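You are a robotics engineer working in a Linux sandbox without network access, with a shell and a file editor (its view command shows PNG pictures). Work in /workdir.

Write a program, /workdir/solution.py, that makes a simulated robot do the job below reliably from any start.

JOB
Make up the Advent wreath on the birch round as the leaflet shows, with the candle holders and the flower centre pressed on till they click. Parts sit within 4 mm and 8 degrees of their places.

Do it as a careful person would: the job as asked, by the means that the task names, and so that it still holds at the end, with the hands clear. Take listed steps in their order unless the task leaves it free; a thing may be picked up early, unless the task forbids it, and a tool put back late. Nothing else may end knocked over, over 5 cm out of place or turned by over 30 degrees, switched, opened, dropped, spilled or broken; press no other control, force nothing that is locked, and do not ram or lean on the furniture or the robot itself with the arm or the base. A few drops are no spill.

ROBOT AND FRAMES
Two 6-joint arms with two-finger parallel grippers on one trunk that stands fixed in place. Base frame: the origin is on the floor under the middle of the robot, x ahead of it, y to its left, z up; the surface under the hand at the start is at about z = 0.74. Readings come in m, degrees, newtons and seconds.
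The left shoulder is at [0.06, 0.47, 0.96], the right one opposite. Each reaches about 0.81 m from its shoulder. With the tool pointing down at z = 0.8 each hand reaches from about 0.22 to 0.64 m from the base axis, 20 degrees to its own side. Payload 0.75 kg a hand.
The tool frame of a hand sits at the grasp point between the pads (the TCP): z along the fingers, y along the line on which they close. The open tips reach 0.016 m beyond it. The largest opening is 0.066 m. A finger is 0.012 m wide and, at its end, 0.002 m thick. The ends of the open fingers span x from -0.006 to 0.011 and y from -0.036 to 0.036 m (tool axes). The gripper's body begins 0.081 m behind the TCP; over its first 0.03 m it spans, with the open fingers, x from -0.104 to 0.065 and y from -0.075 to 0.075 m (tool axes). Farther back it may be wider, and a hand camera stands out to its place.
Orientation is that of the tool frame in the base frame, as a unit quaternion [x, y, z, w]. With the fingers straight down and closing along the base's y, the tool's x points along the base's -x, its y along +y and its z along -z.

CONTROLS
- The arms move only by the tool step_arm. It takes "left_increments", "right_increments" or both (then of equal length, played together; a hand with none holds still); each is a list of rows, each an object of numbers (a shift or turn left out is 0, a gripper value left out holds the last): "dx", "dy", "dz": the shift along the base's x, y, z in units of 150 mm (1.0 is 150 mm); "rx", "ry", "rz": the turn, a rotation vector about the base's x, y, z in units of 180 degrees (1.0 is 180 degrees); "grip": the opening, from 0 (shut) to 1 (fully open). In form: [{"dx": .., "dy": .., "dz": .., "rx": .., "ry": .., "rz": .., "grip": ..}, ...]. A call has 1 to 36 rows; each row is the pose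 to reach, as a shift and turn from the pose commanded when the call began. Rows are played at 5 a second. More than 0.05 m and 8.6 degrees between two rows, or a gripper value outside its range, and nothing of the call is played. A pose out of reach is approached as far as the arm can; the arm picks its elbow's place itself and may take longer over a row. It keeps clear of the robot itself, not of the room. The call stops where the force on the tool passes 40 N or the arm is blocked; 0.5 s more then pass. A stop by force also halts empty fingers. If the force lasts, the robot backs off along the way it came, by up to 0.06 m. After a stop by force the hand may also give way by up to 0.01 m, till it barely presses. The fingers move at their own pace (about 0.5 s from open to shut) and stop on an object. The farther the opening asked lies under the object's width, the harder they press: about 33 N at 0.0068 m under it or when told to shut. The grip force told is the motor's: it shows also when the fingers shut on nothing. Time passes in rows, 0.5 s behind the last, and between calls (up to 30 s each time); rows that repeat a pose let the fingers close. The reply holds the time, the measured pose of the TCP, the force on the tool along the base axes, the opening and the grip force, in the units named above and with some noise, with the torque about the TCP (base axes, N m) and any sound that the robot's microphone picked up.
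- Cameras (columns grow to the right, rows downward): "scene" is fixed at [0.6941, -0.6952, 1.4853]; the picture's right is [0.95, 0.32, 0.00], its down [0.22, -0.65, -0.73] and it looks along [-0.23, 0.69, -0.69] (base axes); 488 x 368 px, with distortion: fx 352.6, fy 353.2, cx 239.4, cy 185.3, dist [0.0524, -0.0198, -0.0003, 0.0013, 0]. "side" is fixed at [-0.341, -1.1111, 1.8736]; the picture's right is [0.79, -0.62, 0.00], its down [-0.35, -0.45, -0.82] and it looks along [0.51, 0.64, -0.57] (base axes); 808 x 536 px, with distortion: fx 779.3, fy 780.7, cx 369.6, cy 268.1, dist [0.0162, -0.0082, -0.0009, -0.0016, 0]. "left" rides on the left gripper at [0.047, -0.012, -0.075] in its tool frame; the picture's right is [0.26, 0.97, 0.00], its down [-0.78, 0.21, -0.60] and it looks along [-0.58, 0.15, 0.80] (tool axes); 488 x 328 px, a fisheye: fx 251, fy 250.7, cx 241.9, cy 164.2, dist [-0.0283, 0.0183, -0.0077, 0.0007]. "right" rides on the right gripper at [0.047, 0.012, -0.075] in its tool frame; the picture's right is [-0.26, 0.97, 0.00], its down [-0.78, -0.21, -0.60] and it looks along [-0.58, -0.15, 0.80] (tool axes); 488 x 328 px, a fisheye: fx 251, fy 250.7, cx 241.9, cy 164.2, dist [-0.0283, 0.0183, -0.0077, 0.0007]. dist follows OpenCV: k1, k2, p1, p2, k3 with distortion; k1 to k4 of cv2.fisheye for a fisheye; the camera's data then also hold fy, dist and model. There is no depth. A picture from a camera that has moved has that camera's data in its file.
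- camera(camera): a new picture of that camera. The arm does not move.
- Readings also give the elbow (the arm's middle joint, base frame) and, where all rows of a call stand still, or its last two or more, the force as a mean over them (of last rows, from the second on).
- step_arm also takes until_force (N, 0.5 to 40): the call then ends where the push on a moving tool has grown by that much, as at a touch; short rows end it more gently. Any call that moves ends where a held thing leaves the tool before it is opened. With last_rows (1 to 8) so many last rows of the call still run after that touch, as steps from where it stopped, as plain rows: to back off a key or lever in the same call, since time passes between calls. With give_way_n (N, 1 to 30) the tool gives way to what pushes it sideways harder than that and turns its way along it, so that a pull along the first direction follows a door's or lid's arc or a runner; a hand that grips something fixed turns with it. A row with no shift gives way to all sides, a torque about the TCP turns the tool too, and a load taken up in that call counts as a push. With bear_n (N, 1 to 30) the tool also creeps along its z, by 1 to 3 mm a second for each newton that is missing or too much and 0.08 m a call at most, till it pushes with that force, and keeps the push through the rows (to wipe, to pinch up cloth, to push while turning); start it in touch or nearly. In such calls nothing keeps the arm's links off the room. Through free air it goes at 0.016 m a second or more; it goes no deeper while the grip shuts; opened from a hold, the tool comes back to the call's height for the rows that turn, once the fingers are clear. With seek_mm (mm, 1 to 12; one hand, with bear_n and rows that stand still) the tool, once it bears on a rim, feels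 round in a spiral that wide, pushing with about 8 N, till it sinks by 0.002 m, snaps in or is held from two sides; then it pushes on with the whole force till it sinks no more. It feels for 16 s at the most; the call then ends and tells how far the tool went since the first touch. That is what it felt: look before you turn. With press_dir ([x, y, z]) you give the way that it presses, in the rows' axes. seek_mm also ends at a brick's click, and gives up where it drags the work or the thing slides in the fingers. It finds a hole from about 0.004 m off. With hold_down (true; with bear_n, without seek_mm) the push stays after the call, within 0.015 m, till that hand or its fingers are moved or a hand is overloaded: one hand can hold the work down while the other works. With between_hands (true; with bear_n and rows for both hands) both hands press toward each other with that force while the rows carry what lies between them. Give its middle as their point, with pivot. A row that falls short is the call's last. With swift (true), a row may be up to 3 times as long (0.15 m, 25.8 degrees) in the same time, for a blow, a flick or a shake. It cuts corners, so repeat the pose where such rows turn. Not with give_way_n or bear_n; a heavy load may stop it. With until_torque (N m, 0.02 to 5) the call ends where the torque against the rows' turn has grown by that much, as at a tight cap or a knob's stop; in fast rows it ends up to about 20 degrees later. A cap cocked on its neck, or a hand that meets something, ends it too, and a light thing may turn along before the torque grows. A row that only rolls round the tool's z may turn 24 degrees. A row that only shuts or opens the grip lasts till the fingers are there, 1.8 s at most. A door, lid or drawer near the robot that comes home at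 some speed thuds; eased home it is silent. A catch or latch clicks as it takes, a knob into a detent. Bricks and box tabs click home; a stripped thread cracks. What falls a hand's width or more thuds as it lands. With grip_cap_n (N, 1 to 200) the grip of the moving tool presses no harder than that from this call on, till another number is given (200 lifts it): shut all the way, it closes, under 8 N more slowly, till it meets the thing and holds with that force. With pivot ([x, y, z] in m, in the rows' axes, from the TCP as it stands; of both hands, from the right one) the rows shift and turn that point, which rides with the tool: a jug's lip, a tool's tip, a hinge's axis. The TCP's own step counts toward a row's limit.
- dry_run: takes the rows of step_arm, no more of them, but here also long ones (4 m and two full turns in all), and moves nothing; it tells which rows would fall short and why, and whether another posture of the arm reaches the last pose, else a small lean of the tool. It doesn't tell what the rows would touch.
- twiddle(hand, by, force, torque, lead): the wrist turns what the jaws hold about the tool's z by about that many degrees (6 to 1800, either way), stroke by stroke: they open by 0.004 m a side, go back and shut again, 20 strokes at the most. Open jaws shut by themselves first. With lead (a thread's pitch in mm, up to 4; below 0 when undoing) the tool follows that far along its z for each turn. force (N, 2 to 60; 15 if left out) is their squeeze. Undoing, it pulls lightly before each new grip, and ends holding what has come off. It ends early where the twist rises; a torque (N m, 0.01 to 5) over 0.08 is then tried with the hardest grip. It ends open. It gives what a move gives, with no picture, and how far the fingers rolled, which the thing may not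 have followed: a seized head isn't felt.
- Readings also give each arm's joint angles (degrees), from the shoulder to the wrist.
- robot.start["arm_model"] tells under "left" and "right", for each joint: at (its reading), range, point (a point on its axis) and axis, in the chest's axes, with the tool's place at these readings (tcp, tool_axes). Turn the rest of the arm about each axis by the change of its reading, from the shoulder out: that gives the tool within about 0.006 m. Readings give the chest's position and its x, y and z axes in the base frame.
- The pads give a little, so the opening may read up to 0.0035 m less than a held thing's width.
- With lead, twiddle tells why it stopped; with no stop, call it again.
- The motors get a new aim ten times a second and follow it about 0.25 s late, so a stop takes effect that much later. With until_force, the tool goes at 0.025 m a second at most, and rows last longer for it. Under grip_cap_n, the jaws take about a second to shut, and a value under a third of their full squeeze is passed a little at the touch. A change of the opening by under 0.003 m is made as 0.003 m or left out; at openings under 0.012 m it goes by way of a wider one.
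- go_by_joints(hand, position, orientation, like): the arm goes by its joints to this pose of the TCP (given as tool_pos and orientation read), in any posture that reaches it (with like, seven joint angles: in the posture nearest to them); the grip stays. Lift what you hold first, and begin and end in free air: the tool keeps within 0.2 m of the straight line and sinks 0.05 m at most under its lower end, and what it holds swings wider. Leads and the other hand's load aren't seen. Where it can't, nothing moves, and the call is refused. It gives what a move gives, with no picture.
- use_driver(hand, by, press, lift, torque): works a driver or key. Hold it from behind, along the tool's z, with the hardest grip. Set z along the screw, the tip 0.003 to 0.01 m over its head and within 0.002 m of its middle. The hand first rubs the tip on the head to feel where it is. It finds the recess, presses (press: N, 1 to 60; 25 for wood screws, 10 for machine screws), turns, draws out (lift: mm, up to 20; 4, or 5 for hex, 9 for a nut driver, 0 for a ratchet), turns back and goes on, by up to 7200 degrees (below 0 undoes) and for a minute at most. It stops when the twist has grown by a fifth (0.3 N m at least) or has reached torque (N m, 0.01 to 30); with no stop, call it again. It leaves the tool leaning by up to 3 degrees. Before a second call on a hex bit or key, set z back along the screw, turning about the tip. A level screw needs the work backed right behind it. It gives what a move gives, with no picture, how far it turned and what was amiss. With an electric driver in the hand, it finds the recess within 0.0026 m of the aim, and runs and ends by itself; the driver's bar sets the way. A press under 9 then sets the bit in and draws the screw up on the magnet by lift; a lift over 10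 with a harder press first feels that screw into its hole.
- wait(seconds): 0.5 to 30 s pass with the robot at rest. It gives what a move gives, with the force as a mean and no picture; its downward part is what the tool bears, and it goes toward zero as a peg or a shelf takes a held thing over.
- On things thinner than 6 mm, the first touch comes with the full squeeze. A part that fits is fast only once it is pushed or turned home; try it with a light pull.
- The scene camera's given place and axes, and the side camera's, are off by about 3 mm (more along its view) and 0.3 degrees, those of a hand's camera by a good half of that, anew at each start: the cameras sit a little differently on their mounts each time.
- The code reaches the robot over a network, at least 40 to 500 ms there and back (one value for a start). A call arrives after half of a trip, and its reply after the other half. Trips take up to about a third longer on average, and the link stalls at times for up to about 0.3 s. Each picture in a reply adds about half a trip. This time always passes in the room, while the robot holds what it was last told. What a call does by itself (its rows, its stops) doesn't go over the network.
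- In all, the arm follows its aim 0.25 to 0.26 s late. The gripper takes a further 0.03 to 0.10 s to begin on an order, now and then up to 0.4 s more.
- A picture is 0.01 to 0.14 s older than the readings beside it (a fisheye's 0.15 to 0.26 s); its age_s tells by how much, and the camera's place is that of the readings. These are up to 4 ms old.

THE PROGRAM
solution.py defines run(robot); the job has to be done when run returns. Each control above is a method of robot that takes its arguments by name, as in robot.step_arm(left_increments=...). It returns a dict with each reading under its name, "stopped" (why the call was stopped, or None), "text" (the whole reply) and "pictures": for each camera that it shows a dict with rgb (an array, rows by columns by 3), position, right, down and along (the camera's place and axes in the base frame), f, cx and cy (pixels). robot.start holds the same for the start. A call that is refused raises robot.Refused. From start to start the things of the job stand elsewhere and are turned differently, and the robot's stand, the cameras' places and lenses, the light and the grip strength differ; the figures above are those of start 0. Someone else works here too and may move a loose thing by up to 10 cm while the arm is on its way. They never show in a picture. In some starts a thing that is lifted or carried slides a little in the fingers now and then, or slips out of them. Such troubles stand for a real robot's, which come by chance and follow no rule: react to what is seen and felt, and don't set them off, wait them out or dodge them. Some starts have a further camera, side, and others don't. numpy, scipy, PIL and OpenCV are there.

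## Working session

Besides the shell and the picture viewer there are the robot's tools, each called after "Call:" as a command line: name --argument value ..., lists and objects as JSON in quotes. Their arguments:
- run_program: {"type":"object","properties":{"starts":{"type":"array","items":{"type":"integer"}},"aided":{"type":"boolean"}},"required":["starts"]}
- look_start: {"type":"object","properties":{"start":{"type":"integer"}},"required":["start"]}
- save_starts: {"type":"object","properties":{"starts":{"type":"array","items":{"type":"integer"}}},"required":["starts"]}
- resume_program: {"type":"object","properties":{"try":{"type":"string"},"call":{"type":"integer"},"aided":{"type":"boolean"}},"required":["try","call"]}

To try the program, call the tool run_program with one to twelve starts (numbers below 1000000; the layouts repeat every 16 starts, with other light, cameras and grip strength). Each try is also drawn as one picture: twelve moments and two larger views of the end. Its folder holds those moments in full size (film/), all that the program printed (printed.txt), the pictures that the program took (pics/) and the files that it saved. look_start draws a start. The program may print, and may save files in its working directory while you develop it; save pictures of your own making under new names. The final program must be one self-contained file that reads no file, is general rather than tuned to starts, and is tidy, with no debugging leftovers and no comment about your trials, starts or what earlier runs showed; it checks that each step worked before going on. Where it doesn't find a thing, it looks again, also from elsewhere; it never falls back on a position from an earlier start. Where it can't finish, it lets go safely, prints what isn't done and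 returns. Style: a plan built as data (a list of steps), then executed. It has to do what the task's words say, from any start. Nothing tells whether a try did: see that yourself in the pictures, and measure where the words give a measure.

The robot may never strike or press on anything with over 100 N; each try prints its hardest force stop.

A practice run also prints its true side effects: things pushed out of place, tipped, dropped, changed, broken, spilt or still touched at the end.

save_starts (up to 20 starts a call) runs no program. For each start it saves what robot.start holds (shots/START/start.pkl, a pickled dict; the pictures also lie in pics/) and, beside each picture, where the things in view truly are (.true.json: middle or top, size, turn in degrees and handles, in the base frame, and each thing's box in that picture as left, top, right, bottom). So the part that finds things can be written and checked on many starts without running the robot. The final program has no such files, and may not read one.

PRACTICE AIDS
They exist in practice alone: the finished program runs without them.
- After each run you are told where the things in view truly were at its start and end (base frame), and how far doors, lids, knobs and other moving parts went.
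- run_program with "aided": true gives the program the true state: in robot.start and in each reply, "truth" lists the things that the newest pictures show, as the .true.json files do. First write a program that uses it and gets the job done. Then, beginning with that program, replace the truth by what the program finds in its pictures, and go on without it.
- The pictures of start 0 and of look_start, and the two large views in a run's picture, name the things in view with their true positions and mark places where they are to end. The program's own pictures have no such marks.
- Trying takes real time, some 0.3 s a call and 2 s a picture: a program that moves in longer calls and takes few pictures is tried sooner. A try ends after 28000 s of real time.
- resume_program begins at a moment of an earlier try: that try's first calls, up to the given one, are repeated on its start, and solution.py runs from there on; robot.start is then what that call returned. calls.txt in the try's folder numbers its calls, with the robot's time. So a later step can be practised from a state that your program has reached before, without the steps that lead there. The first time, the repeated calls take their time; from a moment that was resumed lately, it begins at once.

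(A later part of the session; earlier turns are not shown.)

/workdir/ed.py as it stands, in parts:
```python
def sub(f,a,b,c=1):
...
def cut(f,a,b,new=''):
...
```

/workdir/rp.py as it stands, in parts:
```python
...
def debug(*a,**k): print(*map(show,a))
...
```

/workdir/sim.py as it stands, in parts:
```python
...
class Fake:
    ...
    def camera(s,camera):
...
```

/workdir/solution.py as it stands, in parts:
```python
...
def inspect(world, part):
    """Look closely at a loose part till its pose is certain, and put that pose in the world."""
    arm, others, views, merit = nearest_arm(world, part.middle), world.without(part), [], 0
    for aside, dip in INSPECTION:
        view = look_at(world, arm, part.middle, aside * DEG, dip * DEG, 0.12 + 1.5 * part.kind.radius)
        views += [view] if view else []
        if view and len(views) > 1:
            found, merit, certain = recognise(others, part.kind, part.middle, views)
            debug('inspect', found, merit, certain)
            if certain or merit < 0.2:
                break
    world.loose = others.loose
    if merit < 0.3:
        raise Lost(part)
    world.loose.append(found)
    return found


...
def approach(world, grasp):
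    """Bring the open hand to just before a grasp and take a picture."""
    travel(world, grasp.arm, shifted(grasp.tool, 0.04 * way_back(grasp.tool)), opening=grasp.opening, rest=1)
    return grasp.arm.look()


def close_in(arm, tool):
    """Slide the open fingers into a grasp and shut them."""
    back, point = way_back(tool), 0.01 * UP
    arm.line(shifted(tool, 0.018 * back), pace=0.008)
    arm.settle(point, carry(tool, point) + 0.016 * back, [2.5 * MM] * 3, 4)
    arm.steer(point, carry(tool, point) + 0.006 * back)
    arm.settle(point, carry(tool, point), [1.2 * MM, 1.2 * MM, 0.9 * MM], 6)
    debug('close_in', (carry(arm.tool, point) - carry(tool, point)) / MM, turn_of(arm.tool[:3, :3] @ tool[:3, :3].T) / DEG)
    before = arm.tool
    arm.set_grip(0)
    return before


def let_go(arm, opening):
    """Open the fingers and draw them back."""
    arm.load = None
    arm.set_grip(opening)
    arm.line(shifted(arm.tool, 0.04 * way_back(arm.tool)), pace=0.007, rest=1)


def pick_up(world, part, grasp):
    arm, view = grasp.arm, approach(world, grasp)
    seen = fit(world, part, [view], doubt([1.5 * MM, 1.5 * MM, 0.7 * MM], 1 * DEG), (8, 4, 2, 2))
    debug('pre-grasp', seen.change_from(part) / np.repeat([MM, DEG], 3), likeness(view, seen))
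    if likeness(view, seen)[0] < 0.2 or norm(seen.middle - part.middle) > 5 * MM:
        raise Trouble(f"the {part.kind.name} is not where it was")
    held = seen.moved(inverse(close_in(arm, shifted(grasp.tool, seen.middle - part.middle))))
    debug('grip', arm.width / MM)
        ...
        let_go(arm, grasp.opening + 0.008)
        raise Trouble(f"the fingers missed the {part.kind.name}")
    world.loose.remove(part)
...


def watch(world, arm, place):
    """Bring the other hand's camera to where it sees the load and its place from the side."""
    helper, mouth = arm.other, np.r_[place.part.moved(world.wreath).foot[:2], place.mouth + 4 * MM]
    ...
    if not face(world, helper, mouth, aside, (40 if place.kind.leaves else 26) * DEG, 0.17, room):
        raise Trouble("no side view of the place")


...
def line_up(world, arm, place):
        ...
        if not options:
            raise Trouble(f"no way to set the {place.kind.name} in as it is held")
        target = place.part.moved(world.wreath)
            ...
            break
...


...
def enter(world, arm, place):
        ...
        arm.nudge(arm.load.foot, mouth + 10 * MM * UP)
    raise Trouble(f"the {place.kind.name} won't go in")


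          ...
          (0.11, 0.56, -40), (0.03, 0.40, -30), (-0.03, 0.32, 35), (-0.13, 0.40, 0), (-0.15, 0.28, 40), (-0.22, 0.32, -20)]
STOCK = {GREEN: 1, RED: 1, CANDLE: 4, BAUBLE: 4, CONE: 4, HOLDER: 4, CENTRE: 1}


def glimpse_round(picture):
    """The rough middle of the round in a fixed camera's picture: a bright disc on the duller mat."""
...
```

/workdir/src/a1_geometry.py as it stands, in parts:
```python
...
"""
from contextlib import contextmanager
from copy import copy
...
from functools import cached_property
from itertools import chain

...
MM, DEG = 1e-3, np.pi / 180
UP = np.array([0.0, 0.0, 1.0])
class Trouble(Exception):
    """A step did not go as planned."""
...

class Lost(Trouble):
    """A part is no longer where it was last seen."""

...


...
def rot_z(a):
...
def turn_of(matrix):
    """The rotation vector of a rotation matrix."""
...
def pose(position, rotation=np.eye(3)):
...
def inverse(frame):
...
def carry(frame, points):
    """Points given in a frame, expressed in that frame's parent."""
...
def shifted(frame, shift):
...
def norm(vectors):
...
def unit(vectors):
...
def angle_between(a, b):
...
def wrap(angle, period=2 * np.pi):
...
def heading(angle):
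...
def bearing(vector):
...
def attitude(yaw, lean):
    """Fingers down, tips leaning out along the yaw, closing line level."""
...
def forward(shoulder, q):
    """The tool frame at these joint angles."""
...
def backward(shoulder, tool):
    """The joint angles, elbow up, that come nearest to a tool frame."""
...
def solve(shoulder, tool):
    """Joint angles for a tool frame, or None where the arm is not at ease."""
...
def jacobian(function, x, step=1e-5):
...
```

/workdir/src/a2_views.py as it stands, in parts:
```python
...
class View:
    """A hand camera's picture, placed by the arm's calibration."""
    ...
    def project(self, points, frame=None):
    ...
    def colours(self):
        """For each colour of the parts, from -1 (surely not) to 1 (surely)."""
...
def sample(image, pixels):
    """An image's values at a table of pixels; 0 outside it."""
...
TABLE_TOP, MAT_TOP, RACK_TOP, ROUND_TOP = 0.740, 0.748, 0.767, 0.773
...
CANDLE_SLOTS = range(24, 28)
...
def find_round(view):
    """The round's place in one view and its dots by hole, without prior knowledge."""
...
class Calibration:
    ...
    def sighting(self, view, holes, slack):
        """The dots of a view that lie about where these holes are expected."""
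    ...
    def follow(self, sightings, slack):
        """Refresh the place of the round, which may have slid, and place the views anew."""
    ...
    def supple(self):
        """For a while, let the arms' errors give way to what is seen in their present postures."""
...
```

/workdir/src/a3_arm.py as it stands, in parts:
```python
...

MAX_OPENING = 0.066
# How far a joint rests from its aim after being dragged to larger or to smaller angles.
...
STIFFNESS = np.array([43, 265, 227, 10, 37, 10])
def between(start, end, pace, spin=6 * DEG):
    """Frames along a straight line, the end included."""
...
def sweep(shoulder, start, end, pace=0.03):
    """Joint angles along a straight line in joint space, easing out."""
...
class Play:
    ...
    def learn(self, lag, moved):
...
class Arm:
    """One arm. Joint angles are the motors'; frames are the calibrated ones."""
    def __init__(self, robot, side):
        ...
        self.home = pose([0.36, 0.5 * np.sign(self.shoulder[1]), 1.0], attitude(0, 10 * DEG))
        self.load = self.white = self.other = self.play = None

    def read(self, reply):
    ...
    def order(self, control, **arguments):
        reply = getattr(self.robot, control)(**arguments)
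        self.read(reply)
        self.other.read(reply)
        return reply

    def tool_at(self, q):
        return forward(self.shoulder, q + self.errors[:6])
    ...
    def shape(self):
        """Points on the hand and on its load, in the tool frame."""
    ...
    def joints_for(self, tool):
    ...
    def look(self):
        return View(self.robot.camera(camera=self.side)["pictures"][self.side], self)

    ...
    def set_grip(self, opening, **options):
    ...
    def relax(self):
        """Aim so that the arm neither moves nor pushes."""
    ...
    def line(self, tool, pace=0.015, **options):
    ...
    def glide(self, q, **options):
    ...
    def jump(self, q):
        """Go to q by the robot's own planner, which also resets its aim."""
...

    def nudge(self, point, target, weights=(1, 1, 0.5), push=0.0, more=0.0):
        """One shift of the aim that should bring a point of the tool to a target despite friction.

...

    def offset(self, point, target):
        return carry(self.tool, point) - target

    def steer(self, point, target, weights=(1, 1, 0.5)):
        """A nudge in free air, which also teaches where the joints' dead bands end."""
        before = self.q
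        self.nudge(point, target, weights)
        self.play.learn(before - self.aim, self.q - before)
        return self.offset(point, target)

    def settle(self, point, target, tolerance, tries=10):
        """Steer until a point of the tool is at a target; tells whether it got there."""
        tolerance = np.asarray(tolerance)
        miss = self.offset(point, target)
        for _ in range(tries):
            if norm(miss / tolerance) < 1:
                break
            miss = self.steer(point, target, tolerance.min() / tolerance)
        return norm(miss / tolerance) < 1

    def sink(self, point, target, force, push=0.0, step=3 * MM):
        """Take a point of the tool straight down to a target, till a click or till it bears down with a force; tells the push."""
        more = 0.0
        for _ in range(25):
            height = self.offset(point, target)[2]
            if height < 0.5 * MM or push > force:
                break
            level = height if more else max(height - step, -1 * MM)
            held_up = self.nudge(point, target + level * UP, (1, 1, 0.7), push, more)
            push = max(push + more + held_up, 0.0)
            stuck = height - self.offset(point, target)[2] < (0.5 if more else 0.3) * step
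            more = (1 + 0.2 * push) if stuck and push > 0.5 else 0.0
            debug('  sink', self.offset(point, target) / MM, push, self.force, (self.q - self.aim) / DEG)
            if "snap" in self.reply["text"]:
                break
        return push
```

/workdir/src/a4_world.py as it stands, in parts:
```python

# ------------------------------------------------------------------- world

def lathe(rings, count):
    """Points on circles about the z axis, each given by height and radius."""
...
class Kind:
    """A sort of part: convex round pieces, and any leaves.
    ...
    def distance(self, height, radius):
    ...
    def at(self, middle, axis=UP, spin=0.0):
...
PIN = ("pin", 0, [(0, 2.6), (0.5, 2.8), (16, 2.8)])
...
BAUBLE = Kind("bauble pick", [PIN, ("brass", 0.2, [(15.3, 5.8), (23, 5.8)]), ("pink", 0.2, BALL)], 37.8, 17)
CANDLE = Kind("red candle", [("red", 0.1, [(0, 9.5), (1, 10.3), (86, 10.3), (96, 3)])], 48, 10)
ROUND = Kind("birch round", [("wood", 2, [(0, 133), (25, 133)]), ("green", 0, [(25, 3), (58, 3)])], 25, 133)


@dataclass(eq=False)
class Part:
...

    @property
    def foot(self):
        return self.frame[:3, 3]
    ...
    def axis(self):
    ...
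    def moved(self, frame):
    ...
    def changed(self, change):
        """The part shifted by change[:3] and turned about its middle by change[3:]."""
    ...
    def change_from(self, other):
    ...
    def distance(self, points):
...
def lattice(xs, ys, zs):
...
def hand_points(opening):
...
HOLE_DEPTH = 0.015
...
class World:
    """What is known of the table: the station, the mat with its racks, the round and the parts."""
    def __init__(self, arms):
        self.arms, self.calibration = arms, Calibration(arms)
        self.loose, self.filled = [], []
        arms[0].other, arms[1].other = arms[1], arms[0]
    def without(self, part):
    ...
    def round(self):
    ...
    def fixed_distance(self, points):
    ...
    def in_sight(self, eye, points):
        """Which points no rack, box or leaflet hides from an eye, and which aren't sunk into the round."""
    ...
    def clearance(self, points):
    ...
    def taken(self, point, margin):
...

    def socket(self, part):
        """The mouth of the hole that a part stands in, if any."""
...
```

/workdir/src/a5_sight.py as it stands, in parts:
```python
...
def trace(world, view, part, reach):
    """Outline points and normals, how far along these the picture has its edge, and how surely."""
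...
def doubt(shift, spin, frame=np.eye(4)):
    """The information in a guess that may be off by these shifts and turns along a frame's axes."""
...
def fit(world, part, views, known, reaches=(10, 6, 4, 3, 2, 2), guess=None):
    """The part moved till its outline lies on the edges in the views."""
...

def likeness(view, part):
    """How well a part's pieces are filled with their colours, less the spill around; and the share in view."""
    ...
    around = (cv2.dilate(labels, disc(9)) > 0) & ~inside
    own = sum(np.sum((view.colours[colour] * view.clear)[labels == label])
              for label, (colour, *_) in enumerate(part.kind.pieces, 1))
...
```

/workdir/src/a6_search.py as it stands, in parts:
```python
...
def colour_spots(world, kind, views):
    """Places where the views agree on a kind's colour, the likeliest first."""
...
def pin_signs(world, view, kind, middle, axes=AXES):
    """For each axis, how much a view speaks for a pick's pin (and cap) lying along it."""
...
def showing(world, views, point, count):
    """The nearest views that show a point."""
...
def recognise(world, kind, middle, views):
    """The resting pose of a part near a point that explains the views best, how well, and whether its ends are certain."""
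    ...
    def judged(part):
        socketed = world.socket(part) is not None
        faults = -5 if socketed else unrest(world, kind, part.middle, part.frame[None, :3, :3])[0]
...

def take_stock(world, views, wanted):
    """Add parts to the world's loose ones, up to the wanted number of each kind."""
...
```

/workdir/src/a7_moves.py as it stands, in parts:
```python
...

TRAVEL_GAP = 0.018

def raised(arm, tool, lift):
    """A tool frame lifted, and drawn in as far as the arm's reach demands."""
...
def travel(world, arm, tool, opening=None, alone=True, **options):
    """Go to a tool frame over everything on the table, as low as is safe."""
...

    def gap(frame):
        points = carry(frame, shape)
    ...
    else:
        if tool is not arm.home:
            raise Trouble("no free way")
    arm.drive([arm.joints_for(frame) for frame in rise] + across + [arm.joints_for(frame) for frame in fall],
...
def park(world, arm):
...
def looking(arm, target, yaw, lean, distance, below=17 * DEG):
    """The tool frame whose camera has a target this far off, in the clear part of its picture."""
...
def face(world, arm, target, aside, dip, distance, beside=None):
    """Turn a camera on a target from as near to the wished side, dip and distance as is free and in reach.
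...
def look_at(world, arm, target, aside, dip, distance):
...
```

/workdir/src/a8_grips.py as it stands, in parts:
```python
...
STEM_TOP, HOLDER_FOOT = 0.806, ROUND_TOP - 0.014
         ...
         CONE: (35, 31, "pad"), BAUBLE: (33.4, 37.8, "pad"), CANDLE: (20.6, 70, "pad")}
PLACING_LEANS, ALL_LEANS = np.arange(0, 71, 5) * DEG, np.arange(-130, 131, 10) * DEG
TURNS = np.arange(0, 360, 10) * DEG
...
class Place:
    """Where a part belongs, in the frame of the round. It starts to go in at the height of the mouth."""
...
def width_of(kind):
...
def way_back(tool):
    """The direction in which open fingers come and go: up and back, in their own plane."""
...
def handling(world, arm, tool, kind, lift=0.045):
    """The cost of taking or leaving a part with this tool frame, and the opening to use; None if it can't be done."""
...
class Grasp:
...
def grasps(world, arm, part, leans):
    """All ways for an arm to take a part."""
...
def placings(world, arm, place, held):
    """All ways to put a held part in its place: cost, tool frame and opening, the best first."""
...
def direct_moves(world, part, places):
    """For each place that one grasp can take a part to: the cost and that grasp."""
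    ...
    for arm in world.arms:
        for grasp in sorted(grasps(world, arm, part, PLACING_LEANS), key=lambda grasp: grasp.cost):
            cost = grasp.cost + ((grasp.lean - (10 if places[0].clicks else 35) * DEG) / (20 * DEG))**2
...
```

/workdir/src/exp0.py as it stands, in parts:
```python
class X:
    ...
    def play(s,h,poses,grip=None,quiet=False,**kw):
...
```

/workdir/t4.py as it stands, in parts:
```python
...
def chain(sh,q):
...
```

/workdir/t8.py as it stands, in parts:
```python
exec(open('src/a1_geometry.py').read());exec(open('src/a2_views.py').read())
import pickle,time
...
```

View /workdir/v/a.png

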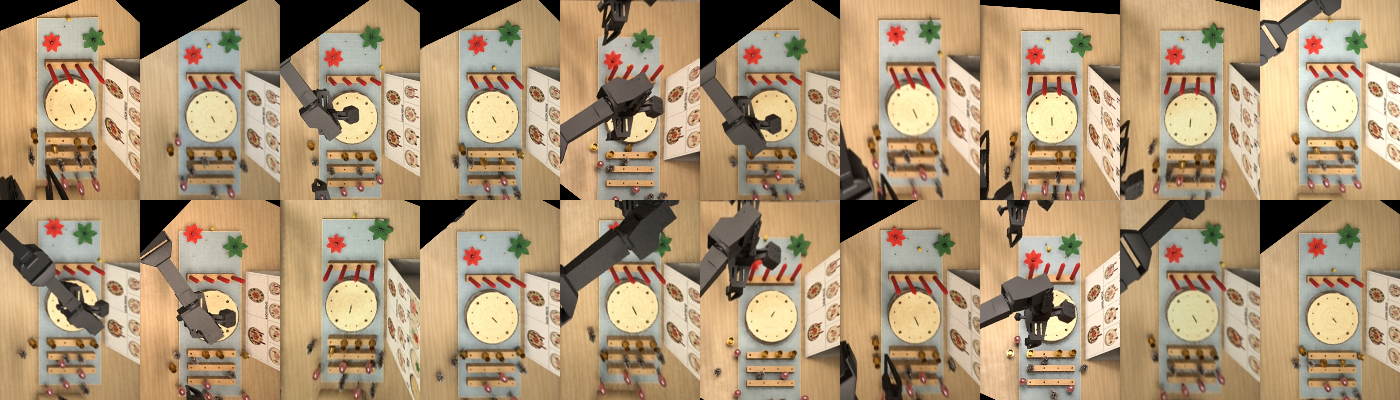

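```bash
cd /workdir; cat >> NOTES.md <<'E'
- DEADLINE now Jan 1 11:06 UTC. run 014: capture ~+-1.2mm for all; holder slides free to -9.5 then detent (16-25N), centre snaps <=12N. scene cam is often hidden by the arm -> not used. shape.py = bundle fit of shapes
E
cat > /tmp/p.py <<'E'
import sys; sys.path.insert(0,'/workdir')
from ed import *
f='src/a1_geometry.py'
cut(f,'class Lost(Trouble)','# ------------------------------------------------------------','')
f='src/a4_world.py'
cut(f,'PIN = (','ROUND = Kind','''PIN = ("pin", 0, [(0, 1.9), (0.8, 2.75), (16, 2.75)])
BALL = [(37.7 - 16.75 * np.cos(a), 16.75 * np.sin(a)) for a in np.linspace(0, np.pi, 19)]
GREEN = Kind("green leaf whorl", [("green", 0.5, [(0, 8), (12, 8)])], 4, 34, (12, 2.9), 6,
             [(0, 0, 4), (20, 15, 4), (31, 17.2, 4), (41, 15.8, 4.7), (51, 10.8, 5.2), (58, 5.8, 5.6), (64.3, 0, 6)])
RED = Kind("red petal whorl", [("red", 0.5, [(0, 8), (12, 8)])], 4, 30, (12, 2.9), 7,
           [(0, 0, 4), (17, 13.5, 4), (27, 14.7, 4), (35, 12.5, 4.7), (42, 8.8, 5.2), (47, 4.9, 5.6), (52, 0, 6)])
CENTRE = Kind("flower centre", [("brass", 0.1, [(0, 8.7), (12.5, 8.8), (14.2, 8.6), (17.3, 4.5)])], 8, 8, (0, 3.3))
HOLDER = Kind("candle holder", [("brass", 0, [(0, 3), (0.6, 3.75), (16, 3.75)]), ("brass", 0.3, [(14.6, 12), (17.1, 18.7), (17.6, 18.7)]),
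                                ("brass", 0.8, [(36, 13.7), (37, 13.7)]), ("brass", 0.3, [(16, 12.4), (35, 12.4)])], 26, 13, (36.5, 12.2))
CONE = Kind("pine cone pick", [PIN, ("scales", 1.5, [(15, 9), (19, 15), (26, 17.5), (35, 17.5), (45, 12.5), (54, 5)])], 33, 16)
BAUBLE = Kind("bauble pick", [PIN, ("brass", 0.2, [(15.4, 6), (23, 6)]), ("pink", 0.2, BALL)], 37.7, 17)
CANDLE = Kind("red candle", [("red", 0.1, [(0, 9.5), (1, 10.3), (86, 10.3), (96, 3)])], 48, 10)
''')
sub(f,'''@dataclass(eq=False)''','''STOCK = {GREEN: 1, RED: 1, CANDLE: 4, BAUBLE: 4, CONE: 4, HOLDER: 4, CENTRE: 1}


@dataclass(eq=False)''')
sub(f,'(96, 3)])], 48, 10)\nROUND = Kind("birch round", [("wood", 2, [(0, 133), (25, 133)]), ("green", 0, [(25, 3), (58, 3)])], 25, 133)\n\n\n','(96, 3)])], 48, 10)\nROUND = Kind("birch round", [("wood", 2, [(0, 133), (25, 133)]), ("green", 0, [(25, 3), (58, 3)])], 25, 133)\n')
sub(f,'self.loose, self.filled = [], []','self.loose, self.filled, self.vanished = [], [], []')
sub(f,'''    @property
    def mat(self):''','''    def missing(self, kind):
        return STOCK[kind] - sum(part.kind is kind for part in self.parts)

    def lose(self, part):
        """Note that a part is no longer where it was; the Trouble to raise."""
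        self.loose = self.without(part).loose
        self.vanished.append(part)
        return Trouble(f"lost sight of the {part.kind.name}")

    @property
    def mat(self):''')
cut(f,'    def socket(',None,'''    def socketed(self, part):
        """Whether a part stands in a hole or a holder, or on the stem."""
        miss = part.foot - np.vstack([self.calibration.holes(), self.calibration.middle])
        return part.tilt < 12 * DEG and np.any((norm(miss[:, :2]) < 5 * MM) & (miss[:, 2] > -0.022) & (miss[:, 2] < 0.033))
''')
f='src/a5_sight.py'
sub(f,'def likeness(','''def agreement(world, view, part):
    """The share of a part's visible outline that lies right on edges."""
    found = trace(world, view, part, 3)
    offset, sure, noise = found[:, 5:].T
    shown = sample(view.clear, view.project(found[:, :3])[None])[0] * world.in_sight(view.eye, found[:, :3])
    return np.sum(sure * np.exp(-0.5 * (offset / noise)**2)) / (shown.sum() + 5)


def likeness(''')
sub(f,'own = sum(np.sum((view.colours[colour] * view.clear)[labels == label])','own = sum(np.sum((np.minimum(view.colours[colour], 1) * view.clear)[labels == label])')
f='src/a6_search.py'
sub(f,'socketed = world.socket(part) is not None','socketed = world.socketed(part)')
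cut(f,'def take_stock',None,'''def unmixed(world, views, kind):
    """The views without the known parts that have the colour of a kind."""
    return [view.without(*(part.points for part in world.parts if part.kind.colour == kind.colour)) for view in views]


def take_stock(world, views, kinds):
    """Add the missing parts that the views show to the world's loose ones."""
    for kind in filter(world.missing, kinds):
        rest = unmixed(world, views, kind)
        slots = list(world.calibration.holes()[CANDLE_SLOTS] + (kind.middle - HOLE_DEPTH) * UP) if kind is CANDLE else []
        for spot in islice(chain(slots, colour_spots(world, kind, rest)), 30):
            near = showing(world, rest, spot, 4)
            dismissed = sum(part.kind is kind and norm(part.middle - spot) < 0.02 for part in world.vanished) > 1
            if len(near) > 1 and not dismissed and not world.taken(spot, 5 * MM):
                part, merit, _ = recognise(world, kind, spot, near)
                if merit > 0.3 and not world.taken(part.middle, 2 * MM):
                    world.loose.append(part)
            if not world.missing(kind):
                break


def in_hand(world, views, held):
    """The pose of a held part in the tool frame, and its likeness; the first view is that hand's own."""
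    tool = views[0].tool
    guess = held.moved(tool)
    known = doubt(np.array([2.5, 1.5, 2.5]) * MM, np.array([2, 10, 2]) * DEG, tool)
    slides = [slide * guess.axis for slide in (0, 0.007, -0.007, -0.014)]
    seeds = [np.r_[slide, 0, 0, 0] for slide in slides] + [np.r_[0, 0, 0, tip * tool[:3, 1]] for tip in (-0.8, -0.5, -0.25, 0.25, 0.5, 0.8)]

    def alike(part):
        return np.mean([likeness(view, part)[0] for view in views])

    def score(part):
        edges = np.mean([agreement(world, view, part) for view in views])
        pin = np.mean([pin_signs(world, view, part.kind, part.middle, part.axis[None]) for view in views]) if part.kind in (CONE, BAUBLE) else 0
        return edges + 0.5 * alike(part) + 0.15 * pin - 4 * norm(part.middle - guess.middle) - 0.1 * angle_between(part.axis, guess.axis)

    part = max((fit(world, guess.changed(seed), views, known, (8, 5, 3, 3)) for seed in seeds), key=score)
    part = fit(world, part, views, known, (3, 2, 2), guess)
    return part.moved(inverse(tool)), alike(part)
''')
sub('src/a1_geometry.py','from itertools import chain','from itertools import chain, islice')
f='src/a3_arm.py'
sub(f,'self.load = self.white = self.other = self.play = None','self.load = self.white = self.other = self.play = None\n        self.clicked = False')
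sub(f,'''        reply = getattr(self.robot, control)(**arguments)
''','''        try:
            reply = getattr(self.robot, control)(**arguments)
        except self.robot.Refused as refusal:
            raise Trouble(f"refused: {refusal}") from refusal
        self.clicked |= "snap" in reply["text"]
''')
sub(f,'return View(self.robot.camera(camera=self.side)["pictures"][self.side], self)','''reply = self.robot.camera(camera=self.side)
        self.other.clicked |= "snap" in reply["text"]
        self.clicked |= "snap" in reply["text"]
        return View(reply["pictures"][self.side], self)''')
cut(f,'    def nudge(',None,'''    def offset(self, point, target):
        return carry(self.tool, point) - target

    def leverage(self, point):
        """How a point of the tool moves with each joint."""
        return jacobian(lambda q: carry(self.tool_at(q), point), self.q)

    def nudge(self, point, target, weights=(1, 1, 0.5), push=0.0):
        """One shift of the aim that should bring a point of the tool, which bears down with a push, to a target.

        Shifts are preferred that leave the wrist at rest and the shoulder ready to sink.
        Tells by how many newtons the push has grown, if something held the point up.
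        """
        origin, before, moving = forward(self.shoulder, self.aim), self.q, self.leverage(point)
        aiming = jacobian(lambda shift: backward(self.shoulder, shifted(origin, shift)), np.zeros(3))
        wanted, lag, yielding = -self.offset(point, target), before - self.aim, moving[2] / STIFFNESS
        low, high = self.play.ends.mean(1)
        if push:
            lag = np.clip(lag - push * yielding, low, high)
        best = wanted
        for spread in (12 * MM, 5 * MM, 2 * MM, 0.7 * MM):
            shifts = np.vstack([best, best + self.random.normal(size=(1000, 3)) * spread])
            lags = lag - shifts @ aiming.T
            moves = self.play.moves(lags, 16)
            misses = (moves @ moving.T - wanted) * weights
            unrest = np.c_[0.5 * np.maximum(lags[:, 1] - low[1], 0), 0.25 * moves.mean(1)[:, 2:]] * MM / DEG
            best = shifts[np.argmin(norm(misses.mean(1))**2 + 0.3 * misses.var(1).sum(1) + norm(unrest)**2 + 0.001 * norm(shifts)**2)]
        expected = moving @ self.play.moves(lag - aiming @ best).mean(0)
        debug('nudge', best / MM, 'want', wanted / MM, 'exp', expected / MM, (self.play.moves(lag - aiming @ best).mean(0) / DEG).round(2).tolist())
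        self.shift(best, rows=int(norm(best) / 0.008) + 1, rest=1)
        debug('   got', moving @ (self.q - before) / MM, ((self.q - before) / DEG).round(2).tolist())
        return (moving @ (self.q - before) - expected)[2] / (moving[2] @ yielding)

    def steer(self, point, target, weights=(1, 1, 0.5)):
        """A nudge in free air, which also teaches where the joints' dead bands end."""
        before = self.q
        self.nudge(point, target, weights)
        self.play.learn(before - self.aim, self.q - before)

    def settle(self, point, target, tolerance, tries):
        """Steer until a point of the tool is at a target."""
        tolerance = np.asarray(tolerance)
        for _ in range(tries):
            if norm(self.offset(point, target) / tolerance) > 1:
                self.steer(point, target, tolerance.min() / tolerance)

    def sink(self, point, target, force, push=0.0):
        """Take a point of the tool straight down to a target, pushing with no more than a force; tells the push."""
        for _ in range(12):
            height = self.offset(point, target)[2]
            if height < 0.5 * MM or push > force or self.clicked:
                break
            push = max(push + self.nudge(point, target + max(height - 3 * MM, -1 * MM) * UP, (1, 1, 0.7), push), 0.0)
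            debug('  sink', self.offset(point, target) / MM, push, self.force, (self.q - self.aim) / DEG)
        return push

    def press(self, point, spot):
        """Bear down harder and harder till a click, keeping a point of the tool over a spot."""
        with suppress(Stopped):
            for _ in range(25):
                if self.clicked or norm(self.force) > PRESS_LIMIT:
                    break
                moving = self.leverage(point)
                give = moving @ (moving[2] / STIFFNESS)
                self.shift(-2.5 * give * [0.7, 0.7, 1] - 0.7 * self.offset(point, spot) * [1, 1, 0], rows=2, rest=1)
                debug('  press', self.offset(point, spot) / MM, self.force, (self.q - self.aim) / DEG)
''')
sub(f,'MAX_OPENING = 0.066','MAX_OPENING, PRESS_LIMIT = 0.066, 36.0')
sub('src/a1_geometry.py','from contextlib import contextmanager','from contextlib import contextmanager, suppress')
f='src/a7_moves.py'
sub(f,'TRAVEL_GAP = 0.018','TRAVEL_GAP, PARTS_TOP = 0.018, 0.797')
cut(f,'    def gap(frame):','    else:\n        if tool is not','''    def gaps(frame):
        """The room to all that is known, and the height over small parts that may not be."""
        points = carry(frame, shape)
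        room = min(world.clearance(points), neighbour.query(points, distance_upper_bound=0.05)[0].min() - 0.012)
        return np.array([room, points[:, 2].min() - PARTS_TOP])

    at_start, at_end = (np.minimum(gaps(end), TRAVEL_GAP) - 2 * MM for end in (start, tool))
    for level in (0, 0.82, 0.85, 0.88, 0.91, 0.95, 1.0):
        up, down = (raised(arm, end, max(level - end[2, 3], 0)) for end in (start, tool))
        rise = between(start, up, 0.02) if level > start[2, 3] else []
        fall = between(down, tool, 0.015) if level > tool[2, 3] else []
        across = sweep(arm.shoulder, arm.joints_for(up), arm.joints_for(down))
        frames, needs = [arm.tool_at(q) for q in across], [at_start] * len(rise) + [at_end] * len(fall)
        for frame in frames:
            ramps = [least + 0.3 * norm((frame - end)[:3, 3]) for least, end in ((at_start, start), (at_end, tool))]
            needs.append(np.minimum(np.min(ramps, axis=0), TRAVEL_GAP))
        if all(np.all(gaps(frame) > need) for frame, need in zip(rise + fall + frames, needs)):
            break
''')
f='src/a8_grips.py'
sub(f,'''PLACING_LEANS, ALL_LEANS = np.arange(0, 71, 5) * DEG, np.arange(-130, 131, 10) * DEG''','''PRESSING_LEANS, PLACING_LEANS, ALL_LEANS = (np.arange(*span) * DEG for span in ((0, 46, 5), (0, 71, 5), (-130, 131, 10)))
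LYING_TILTS = {GREEN: (0,), RED: (0,), CENTRE: (0, 90), HOLDER: (49,), CONE: (90,), BAUBLE: (67,), CANDLE: (90,)}''')
sub(f,'grasps(world, arm, part, PLACING_LEANS)','grasps(world, arm, part, PRESSING_LEANS if places[0].clicks else PLACING_LEANS)')
open('/workdir/'+f,'a').write('''

def free_spots(world, arm, radius):
    """Level patches of the mat or the table with room around them, the handiest for an arm first."""
    spots = carry(world.mat, lattice(range(-260, 150, 15), range(-420, 440, 20), (MAT_TOP / MM, TABLE_TOP / MM)))
    ring = lathe(np.array([[0, 0], [0, radius / 2], [0, radius]]), 12)
    level = np.abs(world.fixed_distance(spots[:, None] + ring + 4 * MM * UP) - 4 * MM).max(1) < 1 * MM
    spots = spots[level & (norm(spots[:, :2] - world.calibration.spot[:2]) > ROUND.radius + radius)]
    room = np.minimum(world.distance(spots + 0.06 * UP), np.min([part.distance(spots + 0.02 * UP) for part in world.parts + [world.round]], axis=0))
    costs = (np.abs(norm(spots - arm.shoulder) - 0.5) / 0.12)**2 + np.exp((radius + 0.02 - room) / 0.015)
    return spots[np.argsort(costs)]


def layings(world, arm):
    """Ways to lay the load down where it is easy to take again, with its top toward the arm: cost, tool frame, opening."""
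    kind, found = arm.load.kind, []
    for rank, spot in enumerate(free_spots(world, arm, max(kind.radius, kind.height / 2) + 0.008)[:40:4]):
        for tilt in np.array(LYING_TILTS[kind]) * DEG:
            for aside in (0, -0.5, 0.5) if tilt else (0,):
                part = kind.at(spot, np.sin(tilt) * heading(bearing(arm.shoulder - spot) + aside) + np.cos(tilt) * UP)
                frame = shifted(part.frame, (spot[2] + 1.5 * MM - part.points[:, 2].min()) * UP)
                for roll in TURNS:
                    tool = frame @ pose(np.zeros(3), rot_z(roll)) @ inverse(arm.load.frame)
                    result = handling(world, arm, tool, kind)
                    if result:
                        found.append((result[0] + 0.3 * rank + 3 * tilt + 2 * abs(aside), tool, result[1]))
    return sorted(found, key=lambda option: option[0])
''')
E
python /tmp/p.py
cat > src/a9_actions.py <<'E'


# ----------------------------------------------------------------- finding

INSPECTION = ((-45, 42), (45, 42), (0, 28), (-85, 30), (85, 30), (0, 70))
# Spots on the table, from the middle of the mat, and the side to look from.
SURVEY = [(-0.12, -0.22, -30), (-0.10, -0.36, 0), (0.08, -0.38, -35), (0.02, -0.30, 10), (0.14, -0.20, -10), (0.0, -0.19, 40),
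          (-0.18, 0.12, 0), (-0.05, 0.19, -30), (0.13, 0.18, 10), (0.04, 0.26, 40), (0.14, 0.34, -25), (0.14, 0.50, -10),
          (0.11, 0.56, -40), (0.03, 0.40, -30), (-0.03, 0.32, 35), (-0.13, 0.40, 0), (-0.15, 0.28, 40), (-0.22, 0.32, -20)]
OUTSKIRTS = [(-0.24, 0.18, 20), (-0.22, 0.0, -10), (-0.05, 0.0, 0), (0.12, 0.0, 0), (-0.24, -0.18, 0), (-0.22, -0.4, 0), (-0.24, 0.5, 0)]
AROUND = [(0, 0, -25), (0, 0, 35), (0.07, 0, 0), (0, 0.08, -20), (-0.07, 0, 20), (0, -0.08, 20)]


def nearest_arm(world, point):
    return min(world.arms, key=lambda arm: norm(arm.shoulder - point))


def tour(world, frame, stops, turned=0):
    """Views of spots on the table that are given in a frame."""
    for x, y, aside in stops:
        spot = np.r_[carry(frame, [x, y, 0])[:2], 0.775]
        view = look_at(world, nearest_arm(world, spot), spot, (aside + turned) * DEG, 58 * DEG, 0.28)
        if view:
            yield view


def search(world, kinds, views=()):
    """Look for the missing parts of some kinds: where one was last seen, then all over the table from new sides."""
    last = [part for part in world.vanished if part.kind in kinds][-1:]
    sights = [tour(world, pose(part.middle), AROUND) for part in last]
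    sights += [tour(world, world.mat, SURVEY[::-1] + OUTSKIRTS, world.arms[0].random.choice([-40, -20, 20, 40]))]
    sights, views = chain(*sights), list(views)
    while any(map(world.missing, kinds)) and (more := list(islice(sights, 3 if len(views) < 6 else 6))):
        views += more
        take_stock(world, views, kinds)
        debug('search', len(views), [world.missing(kind) for kind in kinds])


def inspect(world, part):
    """Look closely at a loose part till its pose is certain, and put that pose in the world."""
    arm, others, views, merit = nearest_arm(world, part.middle), world.without(part), [], 0
    for aside, dip in INSPECTION:
        view = look_at(world, arm, part.middle, aside * DEG, dip * DEG, 0.12 + 1.5 * part.kind.radius)
        views += unmixed(others, [view] if view else [], part.kind)
        if view and len(views) > 1:
            found, merit, certain = recognise(others, part.kind, part.middle, views)
            debug('inspect', found, merit, certain)
            if certain or merit < 0.15:
                break
    if merit < 0.25:
        raise world.lose(part)
    world.loose = others.loose + [found]
    return found


def follow_round(world, views, slack, cup=None):
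    """Place the round anew by its open holes, or by one of its holders."""
    calibration, sightings = world.calibration, []
    for view in views:
        if cup is None:
            holes = set(range(12)) - {place.hole for place in world.filled}
            sightings.append(calibration.sighting(view, holes, max(slack, 2 * MM)))
            continue
        expected = cup.part.moved(world.wreath)
        seen = fit(world, expected, [view], doubt([3 * MM, 3 * MM, 1 * MM], 0.5 * DEG))
        if agreement(world, view, seen) > 0.25:
            sightings.append((view, view.project(calibration.holes()[[cup.hole]] + seen.middle - expected.middle), [cup.hole]))
    agreed = calibration.follow(sightings, slack)
    debug('holes', [list(map(int, s[2])) for s in sightings], calibration.miss, calibration.spot / [MM, MM, DEG])
    return agreed


# ---------------------------------------------------------------- handling

PADS = 0.01 * UP


def approach(world, grasp):
    """Bring the open hand to just before a grasp and take a picture."""
    travel(world, grasp.arm, shifted(grasp.tool, 0.04 * way_back(grasp.tool)), opening=grasp.opening, rest=1)
    return grasp.arm.look()


def close_in(arm, tool):
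    """Slide the open fingers into a grasp and shut them; tells the tool frame just before."""
    back, target = way_back(tool), carry(tool, PADS)
    arm.line(shifted(tool, 0.02 * back), pace=0.008)
    arm.settle(PADS, target + 0.016 * back, [2.5 * MM] * 3, 4)
    arm.steer(PADS, target + 0.006 * back)
    arm.settle(PADS, target, [1.2 * MM, 1.2 * MM, 0.9 * MM], 6)
    debug('close_in', arm.offset(PADS, target) / MM, turn_of(arm.tool[:3, :3] @ tool[:3, :3].T) / DEG)
    before = arm.tool
    arm.set_grip(0)
    return before


def let_go(arm, opening):
    """Open the fingers and draw them back."""
    arm.load = None
    arm.set_grip(opening)
    arm.line(shifted(arm.tool, 0.04 * way_back(arm.tool)), pace=0.007, rest=1)


def check_load(world, arm):
    if arm.width < width_of(arm.load.kind) / 2:
        part, arm.load = arm.load.moved(arm.tool), None
        raise world.lose(part)


def pick_up(world, part, grasp):
    arm, view = grasp.arm, approach(world, grasp)
    seen = fit(world, part, [view], doubt([1.5 * MM, 1.5 * MM, 0.7 * MM], 1 * DEG), (8, 4, 2, 2))
    debug('pre-grasp', seen.change_from(part) / np.repeat([MM, DEG], 3), likeness(view, seen))
    if likeness(view, seen)[0] < 0.15 or norm(seen.middle - part.middle) > 5 * MM:
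        raise Trouble(f"the {part.kind.name} is not where it was")
    held = seen.moved(inverse(close_in(arm, shifted(grasp.tool, seen.middle - part.middle))))
    debug('grip', arm.width / MM)
    if abs(arm.width + 1 * MM - width_of(part.kind)) > (7 if part.kind is CONE else 4) * MM:
        let_go(arm, grasp.opening + 0.008)
        raise Trouble(f"the fingers missed the {part.kind.name}")
    world.loose.remove(part)
    arm.load = held.moved(pose([0, -held.middle[1], 0]))
    arm.line(shifted(arm.tool, 0.04 * UP), pace=0.005, rest=1)
    check_load(world, arm)


def lay_down(world, arm):
    """Lay the load on a free patch, turned so that it is easy to take again."""
    for _, tool, opening in layings(world, arm)[:1]:
        travel(world, arm, shifted(tool, 0.025 * UP), rest=1)
        check_load(world, arm)
        point = arm.load.middle
        arm.line(shifted(tool, 0.008 * UP), pace=0.006, rest=1)
        arm.sink(point, carry(tool, point) - 1 * MM * UP, 2)
        world.loose.append(arm.load.moved(arm.tool))
        debug('laid', world.loose[-1])
        return let_go(arm, opening + 0.008)
    raise Trouble(f"no room to lay the {arm.load.kind.name} down")


def turn_about(world, part):
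    """Take a part in any way and lay it down more handily."""
    options = [grasp for arm in world.arms for grasp in grasps(world, arm, part, ALL_LEANS)]
    if not options:
        raise Trouble(f"the {part.kind.name} can't be gripped")
    grasp = min(options, key=lambda grasp: grasp.cost + 1.5 * (grasp.lean - 50 * DEG)**2)
    debug('TURN', part, grasp.arm.side, grasp.lean / DEG, grasp.cost)
    pick_up(world, part, grasp)
    lay_down(world, grasp.arm)


def recover(world):
    """After trouble, get the hands up and empty."""
    for arm in world.arms:
        for _ in range(3):
            with suppress(Trouble):
                arm.jump(arm.q)
                if arm.load:
                    check_load(world, arm)
                elif arm.width < 0.05:
                    arm.set_grip(arm.width + 0.012)
                if arm.tool[2, 3] < 0.88:
                    arm.line(raised(arm, arm.tool, 0.04), pace=0.006)
                if arm.load:
                    lay_down(world, arm)
                break


# -------------------------------------------------------------- setting in

# Sideways offsets in mm for one try after another.
TRIALS = [(0, 0), (0, 0), (0.9, 0), (-0.5, 0.8), (-0.5, -0.8), (0, 0), (0.8, 1.3), (-1.5, 0), (0.8, -1.3)]


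def mouth_of(world, place):
    return np.r_[place.part.moved(world.wreath).foot[:2], place.mouth]


def watch(world, arm, place):
    """Bring the other hand's camera to where it sees the load and its place from the side."""
    helper, mouth = arm.other, mouth_of(world, place) + 4 * MM * UP
    room = np.vstack([carry(shifted(arm.tool, shift), np.vstack([arm.shape, hand_points(arm.width + 0.016)]))
                      for shift in (0 * UP, (place.foot - place.mouth - 0.016) * UP, 0.04 * way_back(arm.tool))])
    facing, across = bearing(np.cross(arm.tool[:3, 1], UP)), (140 if place.kind.leaves else 120) * DEG
    aside = min((wrap(facing + side * across - bearing(mouth - helper.shoulder)) for side in (-1, 1)), key=abs)
    if not face(world, helper, mouth, aside, (40 if place.kind.leaves else 26) * DEG, 0.17, room):
        raise Trouble("no side view of the place")


def measure(world, arm, place, slack=0.5 * MM):
    """Find the load and its place in both cameras; tells where the load's foot is from the mouth."""
    check_load(world, arm)
    own, side = arm.look(), arm.other.look()
    load = arm.load.moved(own.tool)
    hiding = [load.points + shift * UP for shift in (0, -1.5 * MM)]
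    cup = next((other for other in world.filled if other.kind is HOLDER and other.hole == place.hole), None)
    follow_round(world, [own.without(*hiding), side.without(*own.fingers, *hiding)], slack, cup)
    own, side = own.place(), side.place()
    before = [part.points for part in world.parts if not part.kind.leaves and norm(part.middle - side.eye) < norm(load.middle - side.eye) - 0.02]
    held, score = in_hand(world, [own, side.without(*own.fingers, *before)], arm.load)
    debug('in hand', held.change_from(arm.load) / np.repeat([MM, DEG], 3), score, held.moved(own.tool), 'off', arm.offset(held.foot, mouth_of(world, place)) / MM)
    if score < 0.1:
        raise Trouble(f"the {place.kind.name} has slipped in the fingers")
    arm.load = held
    return arm.offset(held.foot, mouth_of(world, place))


def line_up(world, arm, place):
    """Bring the load upright to just over its place, from above; tells the opening to let go with."""
    for attempt in range(5):
        options = placings(world, arm, place, arm.load)
        if not options:
            raise Trouble(f"no way to set the {place.kind.name} in as it is held")
        miss = arm.offset(arm.load.foot, mouth_of(world, place))
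        near = norm(miss[:2]) < 0.02 and miss[2] < 0.04

        def twist(tool):
            return norm(turn_of(tool[:3, :3] @ arm.tool[:3, :3].T))

        _, tool, opening = min(options, key=lambda option: option[0] + (20 if near else 1) * twist(option[1]))
        tool = shifted(tool, (place.mouth - place.foot + 0.012) * UP)
        if near and twist(tool) < 15 * DEG:
            arm.line(shifted(tool, 0.01 * UP), pace=0.006)
        else:
            travel(world, arm, shifted(tool, 0.01 * UP))
            watch(world, arm, place)
        arm.line(tool, pace=0.004, rest=1)
        miss = measure(world, arm, place, 2 * MM)
        load = arm.load.moved(arm.tool)
        spin = wrap(load.change_from(place.part.moved(world.wreath))[5], 2 * np.pi / place.kind.leaves) if place.kind.leaves else 0
        if max(load.tilt, abs(spin)) < (3 + 0.5 * attempt) * DEG and miss[2] > 4 * MM:
            break
    return opening


def dip(arm, mouth):
    """Come down on a mouth in steps that take out the foot's sideways error; tells whether it is met."""
    for _ in range(16):
        miss = arm.offset(arm.load.foot, mouth)
        aside, height = norm(miss[:2]), miss[2]
        debug('hover', miss / MM)
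        if height < 0.8 * MM:
            return aside < 1.5 * MM or height < -2 * MM
        if aside < 0.55 * MM and height < 4.5 * MM:
            level, weight = -1.5 * MM, 0.5
        elif aside < 0.3 * height and height > 4.5 * MM:
            level, weight = 0.55 * height, 0.5
        else:
            level, weight = max(height - 1 * MM, 2.5 * MM), 0.25
        arm.steer(arm.load.foot, mouth + level * UP, (1, 1, weight))
    return False


def enter(world, arm, place):
    """Start the load into its place; tells the opening to let go with and the push."""
    for trial in TRIALS:
        opening = line_up(world, arm, place)
        mouth = mouth_of(world, place) + np.r_[trial, 0] * MM
        if dip(arm, mouth):
            push = arm.sink(arm.load.foot, mouth - 4.5 * MM * UP, 3)
            miss = measure(world, arm, place)
            if arm.clicked or (miss[2] < -2.5 * MM and norm(miss[:2]) < 3 * MM):
                return opening, push
        debug('blocked')
        arm.line(shifted(arm.tool, 0.01 * UP), pace=0.003)
    raise Trouble(f"the {place.kind.name} won't go in")


def fault(seen, target):
    """How far a part is out of its place, as a share of what is allowed."""
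    change = seen.change_from(target)
    spin = wrap(change[5], 2 * np.pi / seen.kind.leaves) if seen.kind.leaves else 0
    return max(norm(change[:3]) / (3.5 * MM), seen.tilt / (7 * DEG), abs(spin) / (6 * DEG))


def set_in(world, arm, place):
    """Put the load in its place, press it home if it is to click, and see that it sits."""
    with world.calibration.supple():
        arm.clicked = False
        opening, push = enter(world, arm, place)
        load, foot = arm.load, place.part.moved(world.wreath).foot
        height = load.kind.height if load.kind is HOLDER else (PADS - load.foot) @ load.axis
        pivot, seat = load.foot + height * load.axis, foot + height * UP
        arm.sink(pivot, seat + (0 if place.clicks else 0.5 * MM) * UP, 4, push)
        if place.clicks:
            arm.press(pivot, seat)
        arm.relax()
        world.filled.append(place)
        let_go(arm, opening)
        views = [arm.look(), arm.other.look()]
        views[1] = views[1].without(*views[0].fingers)
        follow_round(world, views, 1 * MM)
        target = place.part.moved(world.wreath)
        seen = fit(world, target, views, doubt([1 * MM, 1 * MM, 5 * MM], 4 * DEG))
        there = max(likeness(view, seen)[0] for view in views) > 0.2
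        debug('placed', seen.change_from(target) / np.repeat([MM, DEG], 3), [round(float(likeness(view, seen)[0]), 2) for view in views], arm.clicked, seen)
    if not (arm.clicked if place.clicks else there and fault(seen, target) < 1):
        world.filled.remove(place)
        world.loose.append(seen)
        raise Trouble(f"the {place.kind.name} doesn't sit")
E
cat > src/z_plan.py <<'E'


# ------------------------------------------------------------------- steps

SCAN = [(0.5, 0.0), (0.5, 0.2), (0.5, -0.2), (0.35, 0.0), (0.62, 0.0)]
# Lean of the hand, its turn aside, the distance, and how low in the picture the round lies.
CALIBRATION_LOOKS = {"left": [(35, 0, 0.3, 17), (35, -60, 0.3, 17), (5, -30, 0.3, 32), (20, 0, 0.25, 17), (5, 30, 0.3, 32),
                              (20, 60, 0.26, 17), (35, 60, 0.3, 17)],
                     "right": [(35, 0, 0.3, 17), (35, -30, 0.3, 17), (20, -30, 0.3, 17), (20, -30, 0.3, 32), (20, 30, 0.3, 32),
                               (35, 30, 0.3, 17)]}
WORKING_PULL, WORKING_SIDE = 0.08, 0.07


def sight_round(arm, middle, lean, aside, distance, below):
    """The round's place and a sighting of its holes from one pose; None if it isn't seen."""
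    tool = raised(arm, looking(arm, middle, bearing(middle - arm.shoulder) + aside * DEG, lean * DEG, distance, below * DEG), 0)
    if solve(arm.shoulder, tool) is None:
        return None
    arm.glide(arm.joints_for(tool), rest=1)
    view = arm.look()
    found = find_round(view)
    return found and (found[0], (view, *found[1:]))


def glimpse_round(world):
    """The rough middle of the round."""
    for x, y in SCAN:
        for arm in world.arms:
            found = sight_round(arm, np.array([x, y, ROUND_TOP]), 30, 0, 0.34, 17)
            arm.glide(arm.joints_for(arm.home))
            if found:
                return np.r_[found[0][:2], ROUND_TOP]
    raise Trouble("the round is nowhere to be seen")


def calibrate(world):
    """Learn the errors of both arms, and the place of the round and of the mat, from the holes."""
    calibration, found = world.calibration, []
    for arm in world.arms:
        arm.jump(arm.joints_for(arm.home))
    middle = glimpse_round(world)
    debug('glimpse', middle / MM)
    for arm in world.arms:
        own = []
        for shift in (0, 0.04, -0.04):
            if len(own) < 4:
                own += filter(None, (sight_round(arm, middle + [0, shift, 0], *look) for look in CALIBRATION_LOOKS[arm.side]))
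        arm.glide(arm.joints_for(arm.home))
        if len(own) < 3:
            raise Trouble(f"the {arm.side} camera doesn't find the round")
        found += own
    spots, sightings = zip(*found)
    calibration.spot[:] = np.median(spots, axis=0)
    if not calibration.learn(sightings):
        raise Trouble("the views of the round don't agree")
    calibration.mat[:] = calibration.spot
    for arm in world.arms:
        ring = carry(world.mat, lathe(np.array([[MAT_TOP, 0.15]]), 36))[None]
        shades = np.vstack([sample(view.smooth, view.place().project(ring))[0] for view, _, _ in sightings if view.arm is arm])
        arm.white = np.log(np.median(shades[(shades[:, 1] > 70) & (shades[:, 2] > 0.82 * shades[:, 1])], axis=0) + 6)
    debug('calibrated', [len(s[2]) for s in sightings], calibration.miss, calibration.spot / [MM, MM, DEG])


def survey(world):
    """Look over the table and note the parts."""
    views = list(tour(world, world.mat, SURVEY))
    world.calibration.learn([world.calibration.sighting(view, range(12, 24), 3 * MM) for view in views])
    take_stock(world, [view.place() for view in views], STOCK)
    debug('stock', *world.loose)
    search(world, STOCK, views)


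def draw_near(world):
    """Slide the round by its stem to where both hands reach all of it."""
    arm, calibration, grip = world.arms[0], world.calibration, 0.026 * UP
    goal = carry(world.mat, [-WORKING_PULL, np.clip(WORKING_SIDE - calibration.mat[1], -0.028, 0.028), ROUND_TOP]) + grip
    for _ in range(3):
        middle = calibration.middle
        tool = pose(middle + grip, attitude(bearing(middle - arm.shoulder), 35 * DEG)) @ pose(-0.008 * UP)
        follow_round(world, [approach(world, Grasp(0, arm, 0, tool, 0.024))], 0.01)
        stem = carry(inverse(close_in(arm, shifted(tool, calibration.middle - middle))), calibration.middle + grip) * [1, 0, 1]
        if arm.width > 3 * MM:
            for _ in range(12):
                left = -arm.offset(stem, goal)
                if norm(left[:2]) < 4 * MM:
                    break
                arm.shift(left * min(1, 0.03 / norm(left)), rows=5, rest=1)
            arm.relax()
            calibration.spot[:2] = carry(arm.tool, stem)[:2]
        let_go(arm, 0.03)
        view = look_at(world, arm, calibration.middle, 0, 55 * DEG, 0.25)
        if view and follow_round(world, [view], 0.01) and norm(calibration.middle + grip - goal) < 0.012:
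            return
    raise Trouble("the round doesn't come along")


def fill_next(world, places):
    """Bring a part to the first of these places that one can be brought to, or else turn one more handily."""
    kind = places[0].kind
    if not any(part.kind is kind for part in world.loose) or any(part.kind is kind for part in world.vanished[-1:]):
        search(world, [kind])
    parts = [part for part in world.loose if part.kind is kind]
    if not parts:
        raise Trouble(f"no {kind.name} is to be found")
    astray = [part for part in parts if norm(part.middle - world.calibration.middle) < ROUND.radius]
    moves = {part: direct_moves(world, part, places) for part in astray or parts}
    options = [(rank, moves[part][place][0], part) for part in moves for rank, place in enumerate(places) if place in moves[part]]
    part = inspect(world, min(options, key=lambda option: option[:2])[2] if options else next(iter(moves)))
    moves = direct_moves(world, part, places)
    place = next((place for place in places if place in moves), None)
    if place is None:
        return turn_about(world, part)
    cost, grasp = moves[place]
    debug('MOVE', kind.name, place.hole, grasp.arm.side, grasp.lean / DEG, cost, place=place)
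    pick_up(world, part, grasp)
    return set_in(world, grasp.arm, place)


def mount(world, *places):
    """Fill these places with parts of their kind."""
    last = None
    for _ in range(3 * len(places) + 6):
        try:
            fill_next(world, [place for place in places if place not in world.filled])
        except Trouble as trouble:
            debug('TROUBLE', trouble)
            last = trouble
            recover(world)
        if all(place in world.filled for place in places):
            return
    raise last or Trouble(f"no grip takes a {places[0].kind.name} to its place")


def push_back(world):
    """Push the round by its rim to where it stood."""
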